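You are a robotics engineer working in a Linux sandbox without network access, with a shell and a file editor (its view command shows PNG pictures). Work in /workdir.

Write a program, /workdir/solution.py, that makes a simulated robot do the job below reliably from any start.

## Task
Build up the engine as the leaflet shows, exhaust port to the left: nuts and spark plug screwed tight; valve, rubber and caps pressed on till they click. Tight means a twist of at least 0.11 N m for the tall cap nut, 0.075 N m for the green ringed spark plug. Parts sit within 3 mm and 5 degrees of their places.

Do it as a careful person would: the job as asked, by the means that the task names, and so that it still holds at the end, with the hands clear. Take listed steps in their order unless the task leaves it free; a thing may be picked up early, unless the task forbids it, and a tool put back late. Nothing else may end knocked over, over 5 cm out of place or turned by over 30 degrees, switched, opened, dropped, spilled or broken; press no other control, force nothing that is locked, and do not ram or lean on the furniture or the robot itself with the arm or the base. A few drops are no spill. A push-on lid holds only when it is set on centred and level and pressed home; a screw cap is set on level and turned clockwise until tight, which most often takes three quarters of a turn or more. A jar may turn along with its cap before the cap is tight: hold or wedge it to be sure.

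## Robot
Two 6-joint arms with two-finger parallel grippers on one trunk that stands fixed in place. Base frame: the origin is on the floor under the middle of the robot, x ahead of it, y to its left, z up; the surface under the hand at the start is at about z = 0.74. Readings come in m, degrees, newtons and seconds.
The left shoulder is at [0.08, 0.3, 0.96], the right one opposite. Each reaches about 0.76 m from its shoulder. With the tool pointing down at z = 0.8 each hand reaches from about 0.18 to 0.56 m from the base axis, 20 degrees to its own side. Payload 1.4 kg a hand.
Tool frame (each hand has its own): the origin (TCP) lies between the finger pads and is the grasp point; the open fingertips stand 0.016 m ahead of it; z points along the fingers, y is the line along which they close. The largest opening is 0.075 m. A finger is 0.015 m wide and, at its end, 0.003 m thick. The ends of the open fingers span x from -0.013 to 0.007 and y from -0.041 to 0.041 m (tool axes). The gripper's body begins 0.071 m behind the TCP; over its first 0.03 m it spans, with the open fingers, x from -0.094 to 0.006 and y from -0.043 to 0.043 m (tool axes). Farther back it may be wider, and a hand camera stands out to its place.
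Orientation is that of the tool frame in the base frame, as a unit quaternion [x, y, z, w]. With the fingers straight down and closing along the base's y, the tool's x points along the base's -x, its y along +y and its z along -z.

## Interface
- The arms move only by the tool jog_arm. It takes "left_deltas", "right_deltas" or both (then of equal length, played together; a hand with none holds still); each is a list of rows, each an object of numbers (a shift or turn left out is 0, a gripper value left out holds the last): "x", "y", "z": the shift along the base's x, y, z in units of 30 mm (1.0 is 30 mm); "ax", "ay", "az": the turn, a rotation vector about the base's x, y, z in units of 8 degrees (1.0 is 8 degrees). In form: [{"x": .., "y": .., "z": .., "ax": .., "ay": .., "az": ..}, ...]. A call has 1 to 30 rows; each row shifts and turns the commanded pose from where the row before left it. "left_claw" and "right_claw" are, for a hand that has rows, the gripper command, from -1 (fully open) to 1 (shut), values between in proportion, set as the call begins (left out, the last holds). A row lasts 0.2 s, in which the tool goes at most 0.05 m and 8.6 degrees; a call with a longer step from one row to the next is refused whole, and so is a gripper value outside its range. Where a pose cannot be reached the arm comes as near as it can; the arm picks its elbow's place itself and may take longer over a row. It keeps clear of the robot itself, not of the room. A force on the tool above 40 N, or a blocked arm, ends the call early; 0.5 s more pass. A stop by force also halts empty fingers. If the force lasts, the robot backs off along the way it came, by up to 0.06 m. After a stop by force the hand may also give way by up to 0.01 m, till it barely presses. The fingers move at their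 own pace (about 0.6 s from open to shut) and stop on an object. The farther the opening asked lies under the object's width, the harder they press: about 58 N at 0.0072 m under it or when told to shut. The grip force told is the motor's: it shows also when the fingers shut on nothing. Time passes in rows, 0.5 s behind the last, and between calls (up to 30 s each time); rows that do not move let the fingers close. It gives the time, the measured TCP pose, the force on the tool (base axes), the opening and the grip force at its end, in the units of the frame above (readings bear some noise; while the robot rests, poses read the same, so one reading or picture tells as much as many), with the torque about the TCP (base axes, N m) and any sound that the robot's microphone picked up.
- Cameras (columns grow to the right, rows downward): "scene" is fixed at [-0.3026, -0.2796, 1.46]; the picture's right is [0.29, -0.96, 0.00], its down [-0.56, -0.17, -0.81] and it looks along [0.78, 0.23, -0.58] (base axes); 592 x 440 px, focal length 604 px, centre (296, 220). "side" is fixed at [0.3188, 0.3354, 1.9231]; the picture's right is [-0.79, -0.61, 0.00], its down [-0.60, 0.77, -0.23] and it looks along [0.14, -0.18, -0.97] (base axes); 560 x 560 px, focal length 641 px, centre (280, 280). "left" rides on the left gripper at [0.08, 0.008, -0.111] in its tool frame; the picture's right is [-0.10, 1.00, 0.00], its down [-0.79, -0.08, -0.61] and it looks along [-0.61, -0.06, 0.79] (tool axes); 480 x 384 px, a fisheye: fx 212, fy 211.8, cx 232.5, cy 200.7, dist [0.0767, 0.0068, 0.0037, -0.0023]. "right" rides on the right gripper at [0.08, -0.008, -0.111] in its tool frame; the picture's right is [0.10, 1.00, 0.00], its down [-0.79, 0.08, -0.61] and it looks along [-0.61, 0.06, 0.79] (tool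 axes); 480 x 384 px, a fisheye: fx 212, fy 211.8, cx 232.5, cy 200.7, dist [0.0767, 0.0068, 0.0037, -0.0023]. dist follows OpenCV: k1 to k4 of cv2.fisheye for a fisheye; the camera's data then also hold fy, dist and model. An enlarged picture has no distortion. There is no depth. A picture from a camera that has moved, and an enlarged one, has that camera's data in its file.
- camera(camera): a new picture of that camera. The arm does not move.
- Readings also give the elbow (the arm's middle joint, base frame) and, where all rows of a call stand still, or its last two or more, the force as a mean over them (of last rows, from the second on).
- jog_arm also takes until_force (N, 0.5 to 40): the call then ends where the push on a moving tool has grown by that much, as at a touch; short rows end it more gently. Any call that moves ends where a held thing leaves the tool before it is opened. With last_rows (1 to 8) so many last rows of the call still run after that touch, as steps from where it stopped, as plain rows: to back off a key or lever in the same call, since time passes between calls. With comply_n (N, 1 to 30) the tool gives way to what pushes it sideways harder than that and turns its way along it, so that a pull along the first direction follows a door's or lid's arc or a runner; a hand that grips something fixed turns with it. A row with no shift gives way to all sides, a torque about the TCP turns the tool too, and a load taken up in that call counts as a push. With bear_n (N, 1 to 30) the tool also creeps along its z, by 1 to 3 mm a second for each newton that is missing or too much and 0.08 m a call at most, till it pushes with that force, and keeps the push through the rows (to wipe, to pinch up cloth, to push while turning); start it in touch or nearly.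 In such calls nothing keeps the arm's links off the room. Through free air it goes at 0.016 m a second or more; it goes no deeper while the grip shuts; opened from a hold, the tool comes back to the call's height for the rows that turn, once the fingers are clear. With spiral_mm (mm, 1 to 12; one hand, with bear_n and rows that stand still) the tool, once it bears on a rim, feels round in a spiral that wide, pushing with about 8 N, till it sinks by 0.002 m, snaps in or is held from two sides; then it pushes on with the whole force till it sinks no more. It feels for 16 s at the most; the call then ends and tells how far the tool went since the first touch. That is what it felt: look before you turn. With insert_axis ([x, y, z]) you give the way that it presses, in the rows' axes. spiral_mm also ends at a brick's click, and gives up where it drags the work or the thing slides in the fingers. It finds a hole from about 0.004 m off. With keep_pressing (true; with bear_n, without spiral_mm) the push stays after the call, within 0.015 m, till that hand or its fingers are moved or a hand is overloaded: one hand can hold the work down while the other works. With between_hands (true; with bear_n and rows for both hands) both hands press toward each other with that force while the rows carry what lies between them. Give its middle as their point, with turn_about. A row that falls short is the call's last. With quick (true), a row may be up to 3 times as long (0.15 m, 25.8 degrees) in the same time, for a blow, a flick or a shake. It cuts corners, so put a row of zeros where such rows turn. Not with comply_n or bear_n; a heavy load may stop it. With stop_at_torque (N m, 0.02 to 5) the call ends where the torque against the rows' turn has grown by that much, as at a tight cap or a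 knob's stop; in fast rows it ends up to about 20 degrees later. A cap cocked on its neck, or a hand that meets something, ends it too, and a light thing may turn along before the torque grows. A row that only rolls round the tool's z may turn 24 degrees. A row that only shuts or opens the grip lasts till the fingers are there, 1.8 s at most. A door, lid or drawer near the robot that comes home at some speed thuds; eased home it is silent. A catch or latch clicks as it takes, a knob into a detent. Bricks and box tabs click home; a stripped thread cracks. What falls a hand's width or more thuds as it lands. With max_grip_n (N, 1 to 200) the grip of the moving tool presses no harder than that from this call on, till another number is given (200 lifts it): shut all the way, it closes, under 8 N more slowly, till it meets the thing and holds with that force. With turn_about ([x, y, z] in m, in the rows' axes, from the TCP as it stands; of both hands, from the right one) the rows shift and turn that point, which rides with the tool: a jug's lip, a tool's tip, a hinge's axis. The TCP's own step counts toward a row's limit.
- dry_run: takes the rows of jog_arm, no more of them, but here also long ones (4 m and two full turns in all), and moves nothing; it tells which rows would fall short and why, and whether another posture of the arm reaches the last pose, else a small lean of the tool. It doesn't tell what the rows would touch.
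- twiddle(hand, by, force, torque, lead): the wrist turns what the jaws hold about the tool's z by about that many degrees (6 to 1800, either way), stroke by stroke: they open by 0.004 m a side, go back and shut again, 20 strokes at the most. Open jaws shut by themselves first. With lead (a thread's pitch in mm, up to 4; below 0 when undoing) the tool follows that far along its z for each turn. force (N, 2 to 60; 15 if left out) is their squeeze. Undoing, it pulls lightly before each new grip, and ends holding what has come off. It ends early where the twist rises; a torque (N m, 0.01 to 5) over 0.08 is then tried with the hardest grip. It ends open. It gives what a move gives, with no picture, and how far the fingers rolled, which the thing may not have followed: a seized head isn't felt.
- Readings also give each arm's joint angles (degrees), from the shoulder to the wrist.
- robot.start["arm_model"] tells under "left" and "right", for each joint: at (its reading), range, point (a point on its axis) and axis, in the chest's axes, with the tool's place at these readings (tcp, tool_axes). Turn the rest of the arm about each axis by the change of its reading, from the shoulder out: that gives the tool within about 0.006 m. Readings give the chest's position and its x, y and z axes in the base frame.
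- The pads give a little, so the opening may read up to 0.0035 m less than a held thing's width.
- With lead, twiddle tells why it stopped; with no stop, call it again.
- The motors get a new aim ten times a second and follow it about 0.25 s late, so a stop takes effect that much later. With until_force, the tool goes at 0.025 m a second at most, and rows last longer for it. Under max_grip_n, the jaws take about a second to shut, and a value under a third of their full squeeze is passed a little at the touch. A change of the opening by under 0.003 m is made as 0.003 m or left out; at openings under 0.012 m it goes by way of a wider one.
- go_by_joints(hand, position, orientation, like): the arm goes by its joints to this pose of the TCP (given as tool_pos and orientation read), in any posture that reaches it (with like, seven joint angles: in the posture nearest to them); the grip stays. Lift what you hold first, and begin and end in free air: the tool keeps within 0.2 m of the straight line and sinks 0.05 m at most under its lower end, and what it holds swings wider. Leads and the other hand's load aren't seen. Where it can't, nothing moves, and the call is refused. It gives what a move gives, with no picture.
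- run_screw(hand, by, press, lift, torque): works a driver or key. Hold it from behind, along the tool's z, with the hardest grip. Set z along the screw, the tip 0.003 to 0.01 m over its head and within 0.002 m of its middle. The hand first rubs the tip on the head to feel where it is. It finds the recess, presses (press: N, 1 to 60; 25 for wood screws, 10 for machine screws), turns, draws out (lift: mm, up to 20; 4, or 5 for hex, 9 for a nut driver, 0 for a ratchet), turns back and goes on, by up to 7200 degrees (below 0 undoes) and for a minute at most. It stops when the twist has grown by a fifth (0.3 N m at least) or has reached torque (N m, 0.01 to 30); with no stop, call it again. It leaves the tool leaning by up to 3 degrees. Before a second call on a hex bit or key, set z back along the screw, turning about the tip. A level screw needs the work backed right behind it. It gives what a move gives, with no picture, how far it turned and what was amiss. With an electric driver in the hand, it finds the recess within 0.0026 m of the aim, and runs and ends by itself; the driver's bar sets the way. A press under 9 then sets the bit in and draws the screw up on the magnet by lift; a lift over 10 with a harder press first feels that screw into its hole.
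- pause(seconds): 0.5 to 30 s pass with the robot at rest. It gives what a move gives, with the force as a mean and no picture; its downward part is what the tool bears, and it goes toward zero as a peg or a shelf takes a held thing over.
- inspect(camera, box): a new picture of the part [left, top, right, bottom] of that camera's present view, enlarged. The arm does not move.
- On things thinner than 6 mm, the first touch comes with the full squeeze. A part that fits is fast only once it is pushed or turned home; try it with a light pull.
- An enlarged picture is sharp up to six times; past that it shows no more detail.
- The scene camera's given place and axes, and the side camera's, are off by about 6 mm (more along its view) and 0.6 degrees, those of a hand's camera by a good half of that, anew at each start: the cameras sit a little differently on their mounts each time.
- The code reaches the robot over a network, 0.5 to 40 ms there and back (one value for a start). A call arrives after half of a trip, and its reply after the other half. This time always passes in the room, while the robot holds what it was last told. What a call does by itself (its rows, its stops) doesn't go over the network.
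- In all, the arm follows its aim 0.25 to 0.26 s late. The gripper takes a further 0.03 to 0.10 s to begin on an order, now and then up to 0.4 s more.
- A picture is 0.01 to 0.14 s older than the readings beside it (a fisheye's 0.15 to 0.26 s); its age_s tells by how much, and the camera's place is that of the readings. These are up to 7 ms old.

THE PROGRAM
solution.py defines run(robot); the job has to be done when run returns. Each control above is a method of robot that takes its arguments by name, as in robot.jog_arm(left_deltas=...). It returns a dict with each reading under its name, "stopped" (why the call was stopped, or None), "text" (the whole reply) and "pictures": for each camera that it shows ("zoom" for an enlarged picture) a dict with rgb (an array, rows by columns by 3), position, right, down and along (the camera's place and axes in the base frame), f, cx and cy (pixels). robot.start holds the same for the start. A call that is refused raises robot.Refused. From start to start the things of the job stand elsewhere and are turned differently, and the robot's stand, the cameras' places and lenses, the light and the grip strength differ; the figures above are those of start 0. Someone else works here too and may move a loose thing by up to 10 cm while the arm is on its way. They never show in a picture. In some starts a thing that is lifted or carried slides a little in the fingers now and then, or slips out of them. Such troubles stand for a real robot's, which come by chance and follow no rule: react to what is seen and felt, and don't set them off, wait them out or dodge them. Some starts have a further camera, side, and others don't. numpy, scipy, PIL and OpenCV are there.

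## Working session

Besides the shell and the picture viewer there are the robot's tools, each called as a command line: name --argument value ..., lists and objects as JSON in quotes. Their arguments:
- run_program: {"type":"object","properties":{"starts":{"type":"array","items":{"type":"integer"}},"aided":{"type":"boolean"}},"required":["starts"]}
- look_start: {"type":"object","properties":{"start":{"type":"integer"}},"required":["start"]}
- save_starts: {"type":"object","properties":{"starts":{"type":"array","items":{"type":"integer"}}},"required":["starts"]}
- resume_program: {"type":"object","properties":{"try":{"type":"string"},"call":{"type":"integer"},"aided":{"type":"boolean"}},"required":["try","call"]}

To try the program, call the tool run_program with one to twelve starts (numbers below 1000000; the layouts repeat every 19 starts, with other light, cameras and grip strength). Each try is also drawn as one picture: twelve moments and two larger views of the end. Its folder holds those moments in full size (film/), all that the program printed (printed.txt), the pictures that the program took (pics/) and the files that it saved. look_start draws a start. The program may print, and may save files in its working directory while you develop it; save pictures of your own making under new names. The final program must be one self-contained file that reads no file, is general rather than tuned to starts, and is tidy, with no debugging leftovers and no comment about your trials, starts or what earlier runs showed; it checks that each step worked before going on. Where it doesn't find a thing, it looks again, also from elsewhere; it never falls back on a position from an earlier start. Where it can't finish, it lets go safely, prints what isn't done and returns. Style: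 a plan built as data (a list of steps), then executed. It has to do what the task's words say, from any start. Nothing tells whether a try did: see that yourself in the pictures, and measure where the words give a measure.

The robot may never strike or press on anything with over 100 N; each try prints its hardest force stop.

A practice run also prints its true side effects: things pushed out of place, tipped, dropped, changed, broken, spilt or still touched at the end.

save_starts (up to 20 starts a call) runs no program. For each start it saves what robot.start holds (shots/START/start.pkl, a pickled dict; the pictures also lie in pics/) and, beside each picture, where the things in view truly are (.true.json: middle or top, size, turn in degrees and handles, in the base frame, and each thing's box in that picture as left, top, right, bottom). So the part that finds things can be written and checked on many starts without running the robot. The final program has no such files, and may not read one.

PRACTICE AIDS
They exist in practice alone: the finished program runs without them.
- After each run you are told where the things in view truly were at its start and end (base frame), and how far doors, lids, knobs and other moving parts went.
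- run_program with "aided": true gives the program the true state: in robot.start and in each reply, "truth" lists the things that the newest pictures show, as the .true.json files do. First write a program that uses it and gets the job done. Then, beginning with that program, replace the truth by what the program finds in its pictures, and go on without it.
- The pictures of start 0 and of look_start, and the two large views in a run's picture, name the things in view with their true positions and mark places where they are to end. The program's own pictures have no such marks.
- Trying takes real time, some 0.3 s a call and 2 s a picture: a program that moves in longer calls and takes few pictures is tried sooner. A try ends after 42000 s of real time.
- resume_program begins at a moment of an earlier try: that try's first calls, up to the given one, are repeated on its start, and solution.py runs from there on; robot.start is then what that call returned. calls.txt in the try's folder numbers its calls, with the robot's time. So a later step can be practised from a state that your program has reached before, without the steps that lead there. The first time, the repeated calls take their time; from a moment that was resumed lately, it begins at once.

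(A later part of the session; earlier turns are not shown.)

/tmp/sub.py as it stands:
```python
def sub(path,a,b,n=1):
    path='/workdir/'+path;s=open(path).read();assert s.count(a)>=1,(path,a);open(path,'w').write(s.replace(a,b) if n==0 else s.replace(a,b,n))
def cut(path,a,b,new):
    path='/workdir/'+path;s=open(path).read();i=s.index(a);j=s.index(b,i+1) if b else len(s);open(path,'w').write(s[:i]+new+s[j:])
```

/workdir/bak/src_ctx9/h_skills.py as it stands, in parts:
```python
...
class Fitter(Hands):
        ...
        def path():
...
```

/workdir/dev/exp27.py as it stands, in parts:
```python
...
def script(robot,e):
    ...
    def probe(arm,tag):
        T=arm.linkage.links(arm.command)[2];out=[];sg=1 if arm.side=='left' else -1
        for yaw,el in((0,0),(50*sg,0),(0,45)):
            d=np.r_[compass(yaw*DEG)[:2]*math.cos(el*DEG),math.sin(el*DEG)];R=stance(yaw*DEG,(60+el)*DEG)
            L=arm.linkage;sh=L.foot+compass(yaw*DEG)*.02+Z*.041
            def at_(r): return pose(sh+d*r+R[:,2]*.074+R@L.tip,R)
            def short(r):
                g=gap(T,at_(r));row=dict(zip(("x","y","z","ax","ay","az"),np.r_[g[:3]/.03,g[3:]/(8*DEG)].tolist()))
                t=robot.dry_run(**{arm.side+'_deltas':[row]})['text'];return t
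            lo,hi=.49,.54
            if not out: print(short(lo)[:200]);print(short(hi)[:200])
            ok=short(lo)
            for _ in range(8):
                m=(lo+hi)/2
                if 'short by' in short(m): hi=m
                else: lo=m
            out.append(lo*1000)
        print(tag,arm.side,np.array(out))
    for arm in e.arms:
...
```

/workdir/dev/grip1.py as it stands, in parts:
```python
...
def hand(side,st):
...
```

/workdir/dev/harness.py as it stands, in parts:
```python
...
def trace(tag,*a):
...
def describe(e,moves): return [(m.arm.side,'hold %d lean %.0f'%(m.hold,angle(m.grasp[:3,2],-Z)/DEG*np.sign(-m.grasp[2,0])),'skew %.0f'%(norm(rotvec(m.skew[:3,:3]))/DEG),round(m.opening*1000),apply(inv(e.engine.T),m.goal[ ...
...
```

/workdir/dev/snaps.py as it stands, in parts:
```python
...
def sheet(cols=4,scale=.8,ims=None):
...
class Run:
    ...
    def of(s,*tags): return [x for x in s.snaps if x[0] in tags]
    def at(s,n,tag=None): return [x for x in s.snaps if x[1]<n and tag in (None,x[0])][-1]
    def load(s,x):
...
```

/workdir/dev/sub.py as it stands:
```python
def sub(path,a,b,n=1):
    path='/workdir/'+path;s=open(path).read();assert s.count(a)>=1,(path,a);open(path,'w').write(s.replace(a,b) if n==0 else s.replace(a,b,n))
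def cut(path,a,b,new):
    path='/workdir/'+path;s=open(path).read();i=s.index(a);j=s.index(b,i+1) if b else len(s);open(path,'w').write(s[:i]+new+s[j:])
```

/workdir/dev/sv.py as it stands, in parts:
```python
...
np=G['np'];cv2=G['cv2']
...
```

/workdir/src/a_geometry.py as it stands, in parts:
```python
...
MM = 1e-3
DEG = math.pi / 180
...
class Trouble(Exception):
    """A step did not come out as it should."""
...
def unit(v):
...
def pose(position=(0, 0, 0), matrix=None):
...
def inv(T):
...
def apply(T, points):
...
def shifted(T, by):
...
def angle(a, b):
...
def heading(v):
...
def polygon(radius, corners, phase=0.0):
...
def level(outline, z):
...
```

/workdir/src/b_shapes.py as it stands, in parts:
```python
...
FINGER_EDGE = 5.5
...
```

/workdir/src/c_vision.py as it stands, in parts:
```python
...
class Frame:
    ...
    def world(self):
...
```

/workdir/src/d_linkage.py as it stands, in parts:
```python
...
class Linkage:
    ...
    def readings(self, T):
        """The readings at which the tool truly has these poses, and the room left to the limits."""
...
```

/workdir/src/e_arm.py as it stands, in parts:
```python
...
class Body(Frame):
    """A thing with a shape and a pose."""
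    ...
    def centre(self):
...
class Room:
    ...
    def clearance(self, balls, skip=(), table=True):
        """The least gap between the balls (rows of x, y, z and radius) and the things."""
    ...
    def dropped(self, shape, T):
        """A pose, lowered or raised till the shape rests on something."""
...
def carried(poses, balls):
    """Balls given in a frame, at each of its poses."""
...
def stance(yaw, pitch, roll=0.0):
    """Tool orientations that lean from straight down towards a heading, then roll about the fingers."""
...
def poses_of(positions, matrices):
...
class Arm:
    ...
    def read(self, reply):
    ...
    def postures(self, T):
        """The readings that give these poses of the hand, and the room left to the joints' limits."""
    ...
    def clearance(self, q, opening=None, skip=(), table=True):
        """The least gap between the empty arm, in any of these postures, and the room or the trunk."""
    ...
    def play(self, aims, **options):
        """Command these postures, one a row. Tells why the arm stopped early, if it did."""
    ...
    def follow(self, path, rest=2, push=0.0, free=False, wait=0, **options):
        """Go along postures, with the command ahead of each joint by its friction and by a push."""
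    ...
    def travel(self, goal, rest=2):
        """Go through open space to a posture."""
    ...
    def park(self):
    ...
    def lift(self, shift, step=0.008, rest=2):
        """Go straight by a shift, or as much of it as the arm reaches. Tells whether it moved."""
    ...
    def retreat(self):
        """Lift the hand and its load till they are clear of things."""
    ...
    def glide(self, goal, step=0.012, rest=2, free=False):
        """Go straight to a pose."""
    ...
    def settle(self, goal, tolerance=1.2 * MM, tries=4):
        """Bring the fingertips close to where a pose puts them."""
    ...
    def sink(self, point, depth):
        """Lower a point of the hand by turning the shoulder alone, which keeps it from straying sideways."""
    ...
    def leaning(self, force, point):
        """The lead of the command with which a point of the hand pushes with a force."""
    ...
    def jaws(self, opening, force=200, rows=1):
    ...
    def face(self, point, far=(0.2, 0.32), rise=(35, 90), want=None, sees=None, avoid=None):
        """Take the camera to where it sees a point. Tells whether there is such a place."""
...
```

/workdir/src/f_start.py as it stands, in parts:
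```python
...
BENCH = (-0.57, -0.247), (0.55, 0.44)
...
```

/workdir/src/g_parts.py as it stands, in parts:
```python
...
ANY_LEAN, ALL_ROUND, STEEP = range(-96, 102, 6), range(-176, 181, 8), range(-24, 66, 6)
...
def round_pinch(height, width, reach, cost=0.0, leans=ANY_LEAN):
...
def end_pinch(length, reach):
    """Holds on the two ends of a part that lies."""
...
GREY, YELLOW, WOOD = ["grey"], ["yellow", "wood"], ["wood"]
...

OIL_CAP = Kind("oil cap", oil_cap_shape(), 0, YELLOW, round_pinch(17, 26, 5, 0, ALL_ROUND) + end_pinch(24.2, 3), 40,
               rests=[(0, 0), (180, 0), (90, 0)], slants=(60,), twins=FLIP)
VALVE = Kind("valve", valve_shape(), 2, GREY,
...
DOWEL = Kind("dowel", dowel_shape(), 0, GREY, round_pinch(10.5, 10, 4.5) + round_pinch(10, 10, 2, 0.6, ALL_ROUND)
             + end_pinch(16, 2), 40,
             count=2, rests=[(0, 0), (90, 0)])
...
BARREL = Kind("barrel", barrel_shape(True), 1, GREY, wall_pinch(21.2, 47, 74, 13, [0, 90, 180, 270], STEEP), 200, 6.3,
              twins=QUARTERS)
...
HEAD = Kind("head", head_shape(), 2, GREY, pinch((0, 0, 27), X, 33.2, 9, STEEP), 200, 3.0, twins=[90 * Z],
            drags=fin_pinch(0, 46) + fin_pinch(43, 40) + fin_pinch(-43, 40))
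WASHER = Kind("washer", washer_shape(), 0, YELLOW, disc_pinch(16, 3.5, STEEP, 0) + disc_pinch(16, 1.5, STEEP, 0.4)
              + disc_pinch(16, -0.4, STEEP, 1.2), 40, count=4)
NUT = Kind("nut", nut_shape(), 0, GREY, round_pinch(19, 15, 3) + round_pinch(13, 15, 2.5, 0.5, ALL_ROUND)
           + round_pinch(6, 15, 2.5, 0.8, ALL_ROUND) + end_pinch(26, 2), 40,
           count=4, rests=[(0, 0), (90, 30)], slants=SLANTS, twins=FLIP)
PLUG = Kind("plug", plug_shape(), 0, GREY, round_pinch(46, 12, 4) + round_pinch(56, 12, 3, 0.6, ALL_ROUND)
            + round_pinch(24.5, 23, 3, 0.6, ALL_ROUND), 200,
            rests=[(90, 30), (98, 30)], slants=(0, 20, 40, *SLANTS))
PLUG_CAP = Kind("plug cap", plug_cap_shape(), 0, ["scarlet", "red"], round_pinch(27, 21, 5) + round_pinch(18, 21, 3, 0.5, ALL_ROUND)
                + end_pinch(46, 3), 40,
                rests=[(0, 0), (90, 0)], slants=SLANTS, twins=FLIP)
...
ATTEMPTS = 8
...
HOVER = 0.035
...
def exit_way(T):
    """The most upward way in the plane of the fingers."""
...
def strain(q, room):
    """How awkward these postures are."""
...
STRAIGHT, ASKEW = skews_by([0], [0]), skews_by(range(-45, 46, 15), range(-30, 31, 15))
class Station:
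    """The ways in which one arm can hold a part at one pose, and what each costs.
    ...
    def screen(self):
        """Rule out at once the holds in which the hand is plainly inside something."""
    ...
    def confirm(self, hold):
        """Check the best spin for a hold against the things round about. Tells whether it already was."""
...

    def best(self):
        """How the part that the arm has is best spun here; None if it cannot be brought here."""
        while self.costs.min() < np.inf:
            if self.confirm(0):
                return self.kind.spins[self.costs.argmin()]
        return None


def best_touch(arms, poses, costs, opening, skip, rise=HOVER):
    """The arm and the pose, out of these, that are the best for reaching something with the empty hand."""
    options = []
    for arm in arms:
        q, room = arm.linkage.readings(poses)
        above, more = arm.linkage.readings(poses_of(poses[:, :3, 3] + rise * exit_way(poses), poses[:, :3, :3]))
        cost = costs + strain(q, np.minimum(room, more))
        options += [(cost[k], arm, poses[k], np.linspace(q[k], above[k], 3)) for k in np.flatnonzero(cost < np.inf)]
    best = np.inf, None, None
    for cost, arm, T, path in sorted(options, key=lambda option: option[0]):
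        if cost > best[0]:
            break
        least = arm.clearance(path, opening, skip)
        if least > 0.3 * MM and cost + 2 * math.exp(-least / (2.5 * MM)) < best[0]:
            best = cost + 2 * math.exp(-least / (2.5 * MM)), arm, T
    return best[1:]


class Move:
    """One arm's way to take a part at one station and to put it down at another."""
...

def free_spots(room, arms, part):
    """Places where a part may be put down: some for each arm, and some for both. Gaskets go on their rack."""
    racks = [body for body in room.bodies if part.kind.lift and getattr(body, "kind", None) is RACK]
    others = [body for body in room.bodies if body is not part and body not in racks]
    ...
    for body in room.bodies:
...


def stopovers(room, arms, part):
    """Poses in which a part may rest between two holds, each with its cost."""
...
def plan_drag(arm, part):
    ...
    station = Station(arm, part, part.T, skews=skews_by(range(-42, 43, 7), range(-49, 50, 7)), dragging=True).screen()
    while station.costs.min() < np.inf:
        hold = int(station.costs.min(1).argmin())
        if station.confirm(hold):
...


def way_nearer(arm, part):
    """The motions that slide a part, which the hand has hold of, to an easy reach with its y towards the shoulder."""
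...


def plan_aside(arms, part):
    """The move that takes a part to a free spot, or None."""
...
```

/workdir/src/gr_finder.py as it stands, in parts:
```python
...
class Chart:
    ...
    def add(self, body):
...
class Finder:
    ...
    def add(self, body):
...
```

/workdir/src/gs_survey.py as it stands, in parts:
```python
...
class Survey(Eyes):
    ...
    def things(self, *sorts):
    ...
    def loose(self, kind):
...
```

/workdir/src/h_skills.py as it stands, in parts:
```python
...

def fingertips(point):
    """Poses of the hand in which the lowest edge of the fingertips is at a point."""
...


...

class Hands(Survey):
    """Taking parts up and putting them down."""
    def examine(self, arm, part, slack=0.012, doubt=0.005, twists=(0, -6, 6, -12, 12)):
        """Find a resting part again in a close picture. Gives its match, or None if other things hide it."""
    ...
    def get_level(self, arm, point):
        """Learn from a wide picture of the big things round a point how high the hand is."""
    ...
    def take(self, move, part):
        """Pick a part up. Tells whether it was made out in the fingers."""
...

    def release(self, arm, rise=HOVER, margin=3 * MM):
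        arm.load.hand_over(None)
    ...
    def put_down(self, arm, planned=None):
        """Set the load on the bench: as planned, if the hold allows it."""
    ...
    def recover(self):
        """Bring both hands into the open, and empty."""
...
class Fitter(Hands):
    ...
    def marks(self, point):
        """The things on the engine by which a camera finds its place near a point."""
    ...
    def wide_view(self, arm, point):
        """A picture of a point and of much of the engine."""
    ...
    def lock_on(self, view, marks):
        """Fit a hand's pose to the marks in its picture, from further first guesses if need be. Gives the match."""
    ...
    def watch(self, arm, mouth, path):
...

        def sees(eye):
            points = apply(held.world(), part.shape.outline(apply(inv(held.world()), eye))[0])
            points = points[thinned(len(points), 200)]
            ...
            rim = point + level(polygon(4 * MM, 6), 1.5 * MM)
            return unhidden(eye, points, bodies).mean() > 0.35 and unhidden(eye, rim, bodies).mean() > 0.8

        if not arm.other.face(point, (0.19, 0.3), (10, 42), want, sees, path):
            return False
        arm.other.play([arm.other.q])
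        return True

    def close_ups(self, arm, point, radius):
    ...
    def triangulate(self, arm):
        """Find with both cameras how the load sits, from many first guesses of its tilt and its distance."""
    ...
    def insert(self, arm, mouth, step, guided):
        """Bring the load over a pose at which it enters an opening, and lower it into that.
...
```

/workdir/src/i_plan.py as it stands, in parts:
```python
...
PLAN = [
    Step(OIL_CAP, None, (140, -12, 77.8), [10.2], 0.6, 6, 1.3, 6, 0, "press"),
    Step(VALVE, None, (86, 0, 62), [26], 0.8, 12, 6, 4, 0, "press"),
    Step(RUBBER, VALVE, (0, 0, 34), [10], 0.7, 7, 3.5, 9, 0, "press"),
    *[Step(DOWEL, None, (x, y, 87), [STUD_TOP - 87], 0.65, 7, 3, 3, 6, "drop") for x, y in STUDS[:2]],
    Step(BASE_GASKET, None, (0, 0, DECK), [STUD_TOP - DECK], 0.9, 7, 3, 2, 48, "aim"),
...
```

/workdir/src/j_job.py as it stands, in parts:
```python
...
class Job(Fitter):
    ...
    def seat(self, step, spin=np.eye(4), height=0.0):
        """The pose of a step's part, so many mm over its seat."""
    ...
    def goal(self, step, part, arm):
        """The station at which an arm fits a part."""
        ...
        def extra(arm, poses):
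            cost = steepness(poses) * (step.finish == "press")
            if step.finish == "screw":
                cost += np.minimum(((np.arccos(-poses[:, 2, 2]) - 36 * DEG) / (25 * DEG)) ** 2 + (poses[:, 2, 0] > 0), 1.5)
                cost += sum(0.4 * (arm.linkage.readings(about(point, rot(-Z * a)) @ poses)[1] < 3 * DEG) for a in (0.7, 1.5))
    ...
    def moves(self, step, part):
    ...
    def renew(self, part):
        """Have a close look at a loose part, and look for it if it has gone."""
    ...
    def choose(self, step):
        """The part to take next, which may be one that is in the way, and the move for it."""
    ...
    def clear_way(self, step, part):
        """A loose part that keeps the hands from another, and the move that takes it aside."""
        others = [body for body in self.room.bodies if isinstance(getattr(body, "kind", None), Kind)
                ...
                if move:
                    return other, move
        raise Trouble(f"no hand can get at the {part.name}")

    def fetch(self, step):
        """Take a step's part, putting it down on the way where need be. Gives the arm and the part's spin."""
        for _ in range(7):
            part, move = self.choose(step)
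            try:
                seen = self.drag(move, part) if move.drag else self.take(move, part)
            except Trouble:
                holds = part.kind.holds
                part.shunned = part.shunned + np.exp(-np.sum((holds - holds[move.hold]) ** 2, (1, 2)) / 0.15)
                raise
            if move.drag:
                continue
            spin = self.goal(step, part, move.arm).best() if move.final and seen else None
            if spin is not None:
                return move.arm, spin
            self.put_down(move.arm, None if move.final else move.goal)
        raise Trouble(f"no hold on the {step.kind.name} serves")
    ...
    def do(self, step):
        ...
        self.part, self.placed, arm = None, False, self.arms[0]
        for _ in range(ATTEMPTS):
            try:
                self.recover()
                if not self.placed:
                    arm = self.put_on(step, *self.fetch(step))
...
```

```bash
cd /workdir/dev; cat > /tmp/t.py <<'E'
exec(open('snaps.py').read())
import time
for s,n in ((1,560),(2,630),(3,450),(16,540),(13,900),(10,1100)):
  R=Run(f'066_start{s}')
  x=R.at(n,'line_up'); e,a,k=R.load(x); arm,point,w=a; e.watched=w
  arm.other.read(R.replies[x[1]][1])
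  t=time.time()
  e.lock_on(e.wide_view(arm,point),e.marks(point))
  print(s,arm.load.name,'tilt',angle(arm.load.world()[:3,2],Z)/DEG)
  e.triangulate(arm); print('  tilt',angle(arm.load.world()[:3,2],Z)/DEG,time.time()-t)
sheet(4,.6)
E
python3 /tmp/t.py | cut -c1-150
```

```text
553 lock right [0.91] [-1.09  1.52  1.99  0.41 -0.13  0.05]
1 dowel tilt 3.289956769155661
555 triangulate [0.81 0.88 0.76 0.77 0.88 0.79] [-0.61  0.35  2.45  0.85  2.22  0.09]
  tilt 3.508399965063991 0.3052492141723633
626 lock left [0.95] [ 1.13  1.26 -1.23  0.13 -0.19  0.25]
2 dowel tilt 1.4389763105861992
628 triangulate [0.76 0.87 0.91 0.91 0.86 0.86] [ 4.29 -3.14 -0.28  1.28 -4.02 -1.06]
  tilt 3.344585650427181 0.2965250015258789
450 lock left [0.95] [ 0.41 -0.3   0.27  0.03  0.06 -0.1 ]
3 dowel tilt 1.0891939544985474
452 triangulate [0.5  0.9  0.88 0.88 0.89 0.69] [ 3.62 -6.06 -0.28 -5.24 -3.02  0.08]
  tilt 6.503708178637941 0.32793617248535156
515 lock right [0.93] [ 0.68  0.33  1.11  0.12 -0.03 -0.09]
16 dowel tilt 2.505853756921463
517 triangulate [0.87 0.84 0.77 0.75 0.85 0.85] [ 0.    0.2   1.08 -0.27  0.1  -0.  ]
  tilt 2.655255293564086 0.32326650619506836
898 lock right [0.92] [ 0.37 -0.75 -1.04 -0.08  0.01 -0.07]
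13 washer tilt 1.2159200676955468
900 triangulate [0.87 0.85 0.86 0.86 0.86 0.85] [-0.28  2.61 -1.09  0.41 -0.58  0.26]
  tilt 0.8379031811538845 0.4010350704193115
1095 lock right [0.9] [-0.23  0.31 -0.2  -0.01  0.13 -0.08]
10 washer tilt 0.3955582873584591
1097 triangulate [0.64 0.97 0.97 0.63 0.73 0.97] [-0.73 -3.34  1.36 -0.32  0.25 -0.07]
  tilt 0.12826368349787357 0.4134361743927002
```

View /tmp/a.png

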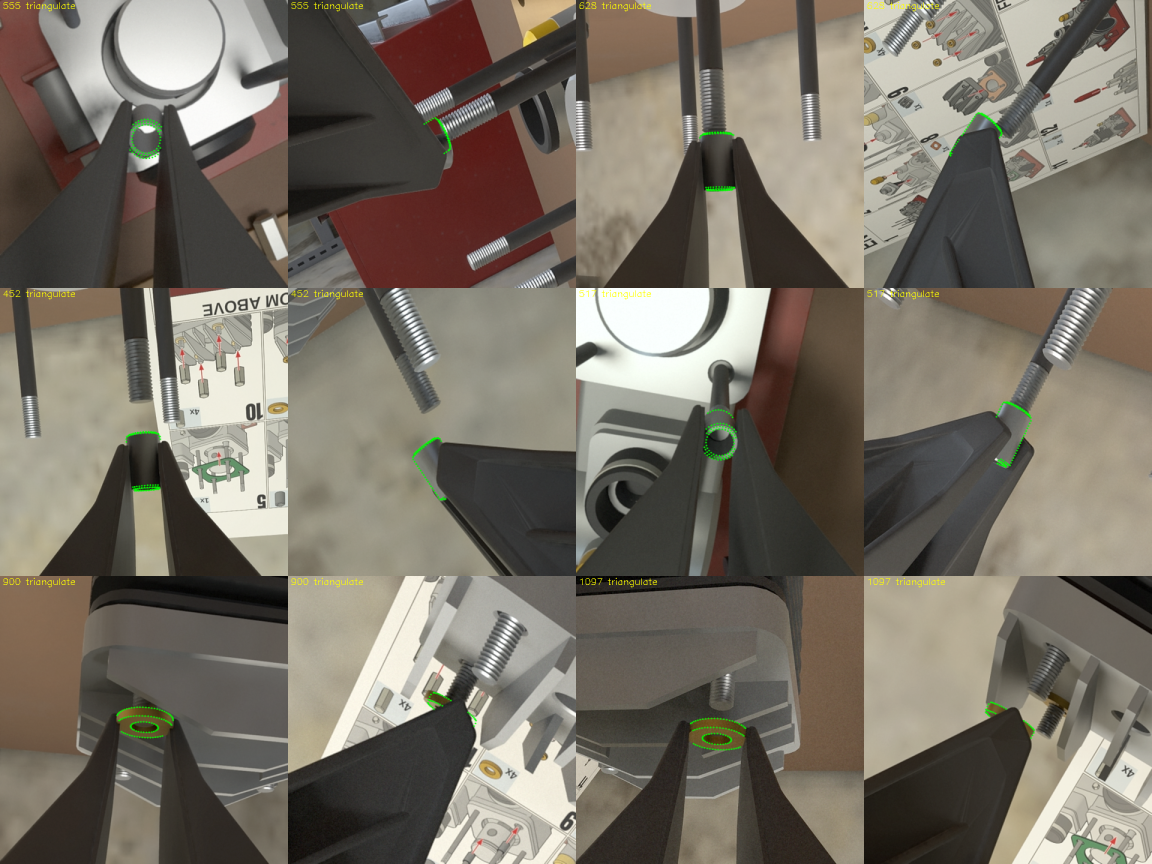

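```bash
cd /workdir; cat > /tmp/e3.py <<'E'
import sys;sys.path.insert(0,'/workdir/dev')
from sub import *
f='src/h_skills.py'
sub(f,'''        def sees(eye):
            points = apply(held''','''        def sees(share, eye):
            points = apply(held''')
sub(f,"bodies).mean() > 0.35 and","bodies).mean() > share and")
sub(f,'''        if not arm.other.face(point, (0.19, 0.3), (10, 42), want, sees, path):
            return False
        arm.other.play([arm.other.q])
        return True
''','''        for share in (0.55, 0.3):
            if arm.other.face(point, (0.19, 0.3), (10, 42), want, functools.partial(sees, share), path):
                arm.other.play([arm.other.q])
                return True
        return False
''')
sub('src/j_job.py','''            if step.finish == "screw":
                cost += np.minimum''','''            if step.kind in (DOWEL, NUT):
                cost += 1.5 * (unit(point - (poses @ arm.mount)[:, :3, 3])[:, 2] < -0.94)
            if step.finish == "screw":
                cost += np.minimum''')
E
python3 /tmp/e3.py; cd dev; cat par.sh t62.py; cat > /tmp/t.py <<'E'
exec(open('snaps.py').read())
ims=[]
def plot(e,hl=None):
    im=np.full((520,760,3),255,np.uint8)
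    def px(p): return np.c_[380-p[:,1]*800,640-p[:,0]*800].astype(np.int32)
    for b in e.room.bodies+[e.room.trunk]:
        P=px(apply(b.world(),b.shape.corners));cv2.polylines(im,[cv2.convexHull(P)],True,(0,0,255) if b is hl else (90,90,90),1+(b is hl))
        cv2.putText(im,b.name[:6],tuple(P.mean(0).astype(int).tolist()),0,.35,(200,0,0),1)
    ims.append(im)
for s,n in ((7,101),(8,2692),(16,2150)):
  R=Run(f'066_start{s}')
  x=[x for x in R.of('moves') if x[1]<=n]; x=[y for y in x if y[1]==x[-1][1]][0]; e,a,k=R.load(x); step,part=a
  print(s,x[1],part.name,(apply(inv(e.engine.T),part.centre())*1000).round(),part.centre(),angle(part.T[:3,2],Z)/DEG,heading(part.T[:3,2])/DEG)
  for arm in e.arms:
    for sk in (STRAIGHT,ASKEW):
      st=Station(arm,part,part.T,skews=sk);n0=np.isfinite(st.costs).sum();st.screen();n1=np.isfinite(st.costs).sum()
      while st.costs.min()<np.inf and not st.confirm(int(st.costs.min(1).argmin())): pass
      print('  ',arm.side,n0,n1,st.costs.min())
    g=e.goal(step,part,arm).screen();print('   goal',np.isfinite(g.costs).sum())
  plot(e,part)
cv2.imwrite('/tmp/a.png',cv2.resize(np.hstack(ims),None,fx=.7,fy=.7,interpolation=cv2.INTER_AREA))
E
python3 /tmp/t.py | cut -c1-150
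```

```text
# par.sh script.py [layouts]: runs on two cores
s=$1;shift;L=${@:-0 1 2 3 4 5 6 7 8 9 10 11 12 13 14 15 16 17 18}
echo $L | tr ' ' '\n' | xargs -P 2 -n 1 python3 $s > /tmp/par.out 2>/tmp/par.err; sort -n /tmp/par.out | cut -c1-${W:-400}; tail -5 /tmp/par.err | cut -c1-200
exec(open('t30.py').read())
import time
np.set_printoptions(precision=2,suppress=True,linewidth=200)
ONLY=os.environ.get('ONLY')
def feas(n):
    e=got(n);e.__class__=Job;out=[];t0=time.time();e.tips=None
    for a in e.arms: a.q=FOLDED;a.load=None
    for b in e.room.bodies:
        if isinstance(b,Part): b.shunned=0.
    for s in PLAN:
        parts=e.loose(s.kind)
        if not parts or s.bearer and not e.things(s.bearer): out.append(s.kind.name+':absent');continue
        best=([],np.inf,parts[0])
        if not ONLY or s.kind.name in ONLY.split(','):
            for p in parts:
                m,c=e.moves(s,p)
                if c<best[1]: best=m,c,p
                if c<4: break
            m,c,p=best
            if c>8 or len(m)>2 or ONLY or any(norm(rotvec(x.skew[:3,:3]))>.01 for x in m):
                r=min(norm((p.centre()-a.linkage.foot)[:2]) for a in e.arms)
                out.append(f"{s.kind.name}:{''.join(x.arm.side[0] for x in m)}/{c:.0f}"+(f"[r{r:.2f} x{p.centre()[0]:.2f} e{tuple(int(x) for x in apply(inv(e.engine.T),p.centre())*1000)} t{angle(p.T[:3,2],Z)/DEG:.0f}]" if not m else f'~{norm(rotvec(m[0].skew[:3,:3]))/DEG:.0f}'))
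        p=best[2];p.T=e.seat(s);p.fitted=True
        if s.finish=='screw' and (not ONLY or s.kind.name in ONLY.split(',')):
            try:
                a,P=e.stroke(p,e.seat(s),THREADS[s.kind])
                if len(P)<25: out.append(f'stroke{len(P)*5-5}')
            except Trouble: out.append('NOSTROKE '+s.kind.name)
    print(n,'%.0fs'%(time.time()-t0),' '.join(out),flush=True)
for n in map(int,sys.argv[1:]): feas(n)
7 100 oil cap [209. -87.  12.] [ 0.29 -0.14  0.75] 179.89304382659185 -143.04253951162494
   left 71 49 1.0149228014097575
   left 221 144 1.0149228014097575
   goal 66
   right 116 71 0.7125033904720133
   right 383 232 0.7125033904720133
   goal 202
8 2691 nut [ 119. -212.    6.] [ 0.28 -0.21  0.75] 90.58622059883825 90.4784252071007
   left 16 1 inf
   left 354 7 inf
   goal 65
   right 65 3 inf
   right 2050 20 inf
   goal 114
16 2150 nut [-85. -94.   6.] [0.32 0.05 0.75] 89.86932438002974 90.6837030993631
   left 45 1 inf
   left 1793 6 inf
   goal 167
   right 33 2 inf
   right 1347 5 inf
   goal 367
```

View /tmp/a.png

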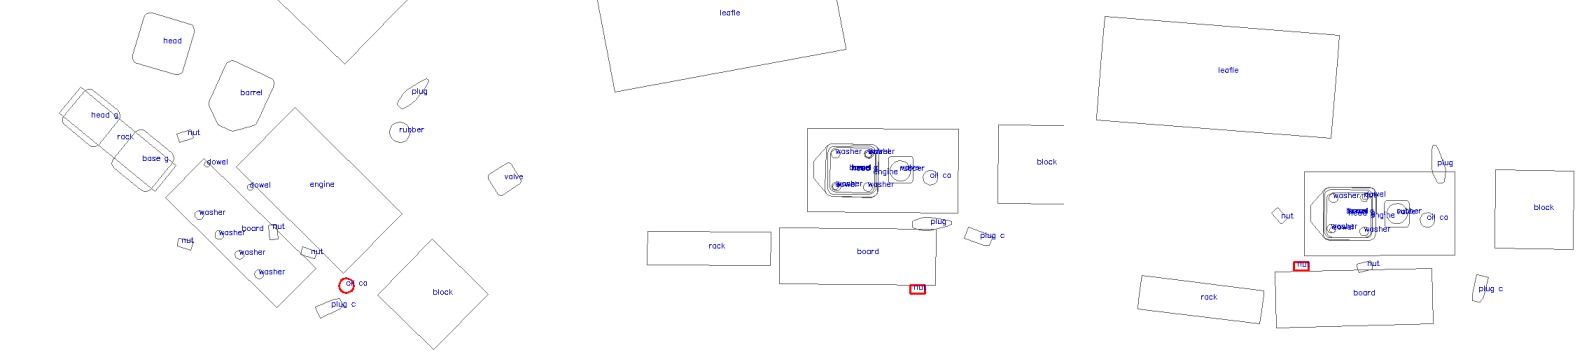

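```bash
cd /workdir/dev; cat > /tmp/t.py <<'E'
exec(open('snaps.py').read())
import time
R=Run('066_start7')
x=[x for x in R.of('moves') if x[1]==100][0]; e,a,k=R.load(x); step,part=a
print([(s.round(2).tolist(),round(f,3)) for s,f in free_spots(e.room,e.arms,part)])
for arm in e.arms:
    st=Station(arm,part,part.T).screen();print(arm.side,'src holds',np.flatnonzero(np.isfinite(st.costs.min(1))))
    g=e.goal(step,part,arm).screen();print(arm.side,'goal holds',np.flatnonzero(np.isfinite(g.costs.min(1))))
    hs=set()
    for T,_ in stopovers(e.room,e.arms,part):
        if abs(T[2,2])<.5: hs|=set(np.flatnonzero(np.isfinite(Station(arm,part,T).costs.min(1))).tolist())
    print('lying',sorted(hs))
t=time.time();m,c=e.moves(step,part);print(c,describe(e,m),time.time()-t)
E
python3 /tmp/t.py | cut -c1-350; grep -A8 "^def oil_cap_shape" ../src/b_shapes.py
```

```text
[([0.22, -0.18, 0.74], np.float64(0.038)), ([0.23, -0.05, 0.74], np.float64(0.028)), ([0.43, -0.49, 0.74], np.float64(0.042)), ([0.29, -0.1, 0.74], np.float64(0.016)), ([0.22, -0.13, 0.74], np.float64(0.013)), ([0.4, -0.55, 0.74], np.float64(0.103)), ([0.29, -0.16, 0.74], np.float64(0.021)), ([0.61, 0.19, 0.74], np.float64(0.044)), ([0.48, -0.29, 0
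left src holds [ 0  1  2 41 42 43 44]
left goal holds [12 13 14 15 16 17 18 25 26 27 28 29 30 31 32]
lying [7, 8, 9, 10, 11, 12, 13, 14, 15, 16, 17, 29, 30, 31, 32, 33, 34, 35, 36, 37, 38, 39, 45, 46]
right src holds [ 0  1  2 41 42 43 44]
right goal holds [13 14 15 16 17 18 19 20 21 22 23 24 25 26 27 28 29 30 31]
lying [7, 8, 9, 10, 11, 12, 13, 14, 15, 16, 17, 29, 30, 31, 32, 33, 34, 35, 36, 37, 38, 39, 45, 46]
inf [] 0.7172634601593018
def oil_cap_shape():
    s = Shape(1.0)
    s.lathe([(6.8, 0), (8, 1.2), (8, 10.2)], "yellow")
    s.ring(8.05, 6.3)
    s.ring(8.05, 3.7)
    s.lathe([(13, 10.2), (13, 22.2), (11, 24.2)], "yellow")
    return s.finish()
```

```bash
cd /workdir; cat > /tmp/e4.py <<'E'
import sys;sys.path.insert(0,'/workdir/dev')
from sub import *
f='src/g_parts.py'
sub(f,'''round_pinch(17, 26, 5, 0, ALL_ROUND) + end_pinch(24.2, 3), 40,''','''
               round_pinch(17, 26, 5, 0, ALL_ROUND) + round_pinch(14, 26, 2.5, 0.8, ALL_ROUND) + end_pinch(24.2, 3), 40,''')
sub(f,"0, YELLOW, \n","0, YELLOW,\n")
cut(f,'''    def best(self):''','''def best_touch''','''    def cheapest(self):
        """The best of the holds; None if there is none."""
        while self.costs.min() < np.inf:
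            hold = int(self.costs.min(1).argmin())
            if self.confirm(hold):
                return hold
        return None

    def best(self):
        """How the part that the arm has is best spun here; None if it cannot be brought here."""
        return None if self.cheapest() is None else self.kind.spins[self.costs.argmin()]


def awkwardness(arms, part, T):
    """What the best hold on a part would cost, if it lay at a pose."""
    stations = [Station(arm, part, T).screen() for arm in arms]
    return min([station.costs.min() for station in stations if station.cheapest() is not None], default=np.inf)


def fingertips(point):
    """Poses of the hand in which the lowest edge of the fingertips is at a point."""
    yaw, lean = (a.ravel() * DEG for a in np.meshgrid(range(0, 360, 15), range(0, 60, 6)))
    R = stance(yaw, lean)
    edge = np.c_[FINGER_EDGE * np.minimum(lean / (15 * DEG), 1), 0 * lean, 16 + 0 * lean] * MM
    return poses_of(point - (R @ edge[..., None])[..., 0], R)


def steepness(poses):
    return 2 * (1 + poses[:, 2, 2])


''')
cut(f,'''def best_touch''','''    best = np.inf, None, None''','''def best_touch(arms, poses, costs, opening, skip, rise=HOVER, shift=np.zeros(3)):
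    """The arm and the pose, out of these, that are the best for touching something and then going on by a shift."""
    options = []
    for arm in arms:
        ways = [rise * exit_way(poses), 0.5 * rise * exit_way(poses), 0, shift / 2, shift]
        q, room = arm.linkage.readings(np.array([poses_of(poses[:, :3, 3] + way, poses[:, :3, :3]) for way in ways]))
        cost = costs + strain(q[2], room.min(0))
        options += [(cost[k], arm, poses[k], q[:, k]) for k in np.flatnonzero(cost < np.inf)]
''')
cut(f,'''    while station.costs.min() < np.inf:
        hold = int(station''','''def way_nearer''','''    hold = station.cheapest()
    return None if hold is None else Move(station, station, hold)


def plan_rake(arms, part):
    """The arm and the pose with which the fingertips rest on a part, and the shift that takes it into the open."""
    room, skin, options = arms[0].room, carried(part.T, part.shape.skin), []
    top = np.r_[part.centre()[:2], skin[:, 2].max()]
    least = min(room.clearance(skin + [0, 0, MM, 0], [part], table=False), MM) - MM
    for length, way in itertools.product((0.02, 0.035, 0.05), level(polygon(1.0, 16), 0)):
        passed = skin + np.outer(np.linspace(0.2, 1, 5), np.r_[length * way, 0])[:, None] + [0, 0, MM, 0]
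        T = room.dropped(part.shape, shifted(part.T, length * way))
        if room.clearance(passed, [part], table=False) > least and on_bench(room, T[:3, 3]):
            free = room.clearance(passed[-1], [part], table=False)
            options.append((min(awkwardness(arms, part, T), 9) + 3 * math.exp(-free / 0.01) + 20 * length, length * way))
    poses = fingertips(top)
    for _, shift in sorted(options, key=lambda option: option[0]):
        arm, T = best_touch(arms, poses, steepness(poses), 0.0, [part], shift=shift)
        if arm is not None:
            return arm, T, shift
    raise Trouble(f"no hand can get at the {part.name}")


''')
sub(f,'''def free_spots(''','''def on_bench(room, point):
    local = apply(inv(room.engine.T), point)[:2]
    return point[0] > 0.21 and np.all((local > np.add(BENCH[0], 0.025)) & (local < np.subtract(BENCH[1], 0.025)))


def free_spots(''')
f='src/h_skills.py'
cut(f,'def fingertips(','class Hands','')
sub(f,'''    def release(''','''    def rake(self, part):
        """Draw a part that no hand can take into the open, with the fingertips on its top."""
        (arm, T, shift), centre = plan_rake(self.arms, part), part.centre()
        trace('rake', arm.side, shift * 1000, angle(T[:3, 2], -Z) / DEG)
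        arm.other.park()
        arm.jaws(0, 20, rows=3)
        arm.travel(arm.postures(shifted(T, HOVER * exit_way(T)))[0], rest=3)
        self.get_level(arm, centre)
        self.examine(arm, part, doubt=0.002)
        T = shifted(T, part.centre() - centre + 4 * MM * Z)
        arm.glide(T, step=0.007, free=True)
        arm.settle(T)
        arm.sink(part.centre(), 6 * MM)
        path = arm.postures(np.array([shifted(arm.hand.T, shift * share) for share in np.linspace(0.1, 1, 10)]))[0]
        arm.follow(path, push=arm.leaning(-2 * Z, part.centre()))
        arm.play([arm.q])
        arm.lift(HOVER * Z)
        arm.retreat()
        part.T = shifted(part.T, 0.7 * shift)

    def release(''')
f='src/j_job.py'
sub(f,'''        """A loose part that keeps the hands from another, and the move that takes it aside."""''','''        """A loose part that keeps the hands from another, and the move that takes it aside; else that other and None."""''')
sub(f,'''                    return other, move
        raise Trouble(f"no hand can get at the {part.name}")
''','''                    return other, move
        return part, None

    def make_room(self, plan):
        """Take those loose parts aside that will be out of reach once the tall parts of a plan are on."""
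        tall = [Body("ghost", step.kind.shape, self.seat(step)) for step in plan if step.kind.weight]
        for part in self.loose(NUT) + self.loose(WASHER) + self.loose(PLUG) + self.loose(PLUG_CAP):
            bodies, now = self.room.bodies, awkwardness(self.arms, part, part.T)
            self.room.bodies = [body for body in bodies if body not in self.things(BARREL, HEAD)] + tall
            later = awkwardness(self.arms, part, part.T)
            self.room.bodies = bodies
            trace('room', part.name, now, later)
            if later > now + 3:
                part = self.renew(part)
                move = plan_aside(self.arms, part)
                if move:
                    self.take(move, part)
                    self.put_down(move.arm, move.goal)
''')
sub(f,'''        for _ in range(7):
            part, move = self.choose(step)
''','''        for _ in range(8):
            part, move = self.choose(step)
            if move is None:
                self.rake(part)
                continue
''')
sub(f,'''        for _ in range(ATTEMPTS):
            try:
                self.recover()
''','''        for attempt in range(ATTEMPTS):
            try:
                self.recover()
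                if step.kind is BARREL and attempt < 2:
                    self.make_room(PLAN)
''')
E
python3 /tmp/e4.py; grep -n "BENCH =" -B1 src/*.py; cd dev; cat t30.py | head -30; ls /workdir/dev/*.pkl | head
```

```text
src/f_start.py-73-
src/f_start.py:74:BENCH = (-0.57, -0.247), (0.55, 0.44)
from sv import *
def got(n):
    G['ROBOT']=Fake(n);e=load_ck(f'/workdir/dev/sur/{n}.pkl',G['ROBOT'])[0];e.room.trunk.shape=trunk_shape();return e
def compare(n,e,verbose=True):
    out=e.found;T=truth(n);M=np.eye(4)
    for it in range(4):
        A=[];B=[]
        for t in T:
            c=[b for b in out if b.name==t['name']]
            if c and t['name'] not in('barrel','plug'):
                b=min(c,key=lambda b:norm(apply(M,b.centre())-t['centre']))
                if norm(apply(M,b.centre())-t['centre'])<[.05,.03,.012,.008][it]: A.append(b.centre()[:2]@[1,1j]);B.append(np.array(t['centre'][:2])@[1,1j])
        A=np.array(A);B=np.array(B);r=np.sum((B-B.mean())*np.conj(A-A.mean()));r/=abs(r);s=B.mean()-r*A.mean();M=pose((s.real,s.imag,0),rot(Z*np.angle(r)))
    bad=[]
    for t in T:
        c=[b for b in out if b.name==t['name']]
        if not c: continue
        b=min(c,key=lambda b:norm(apply(M,b.centre())-t['centre']));d=norm(apply(M,b.centre())-t['centre'])*1000;ti=angle(b.T[:3,2],Z)/DEG
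        if d>(12 if b.name=='barrel' else 4) or (abs(ti-t['tilt'])>5): bad.append(f"{b.name} {d:.0f}mm {ti:.0f}/{t['tilt']}")
    if not verbose: return M
    print(n,'miss',[k.name for k in (BLOCK,BOARD,RACK,LEAFLET,OIL_CAP,VALVE,RUBBER,DOWEL,BASE_GASKET,BARREL,HEAD_GASKET,HEAD,WASHER,NUT,PLUG,PLUG_CAP) if sum(b.kind is k for b in out)<k.count],bad,'low',[(b.name,float(round(b.merit,2))) for b in out if b.merit<.88])
if sys.argv[0]=='t30.py':
    for n in range(19): compare(n,got(n))
/workdir/dev/cal27.pkl
/workdir/dev/cal28.pkl
/workdir/dev/cal9.pkl
/workdir/dev/eng_side.pkl
/workdir/dev/engp2.pkl
/workdir/dev/engviews.pkl
/workdir/dev/shapes.pkl
/workdir/dev/snaps.pkl
```

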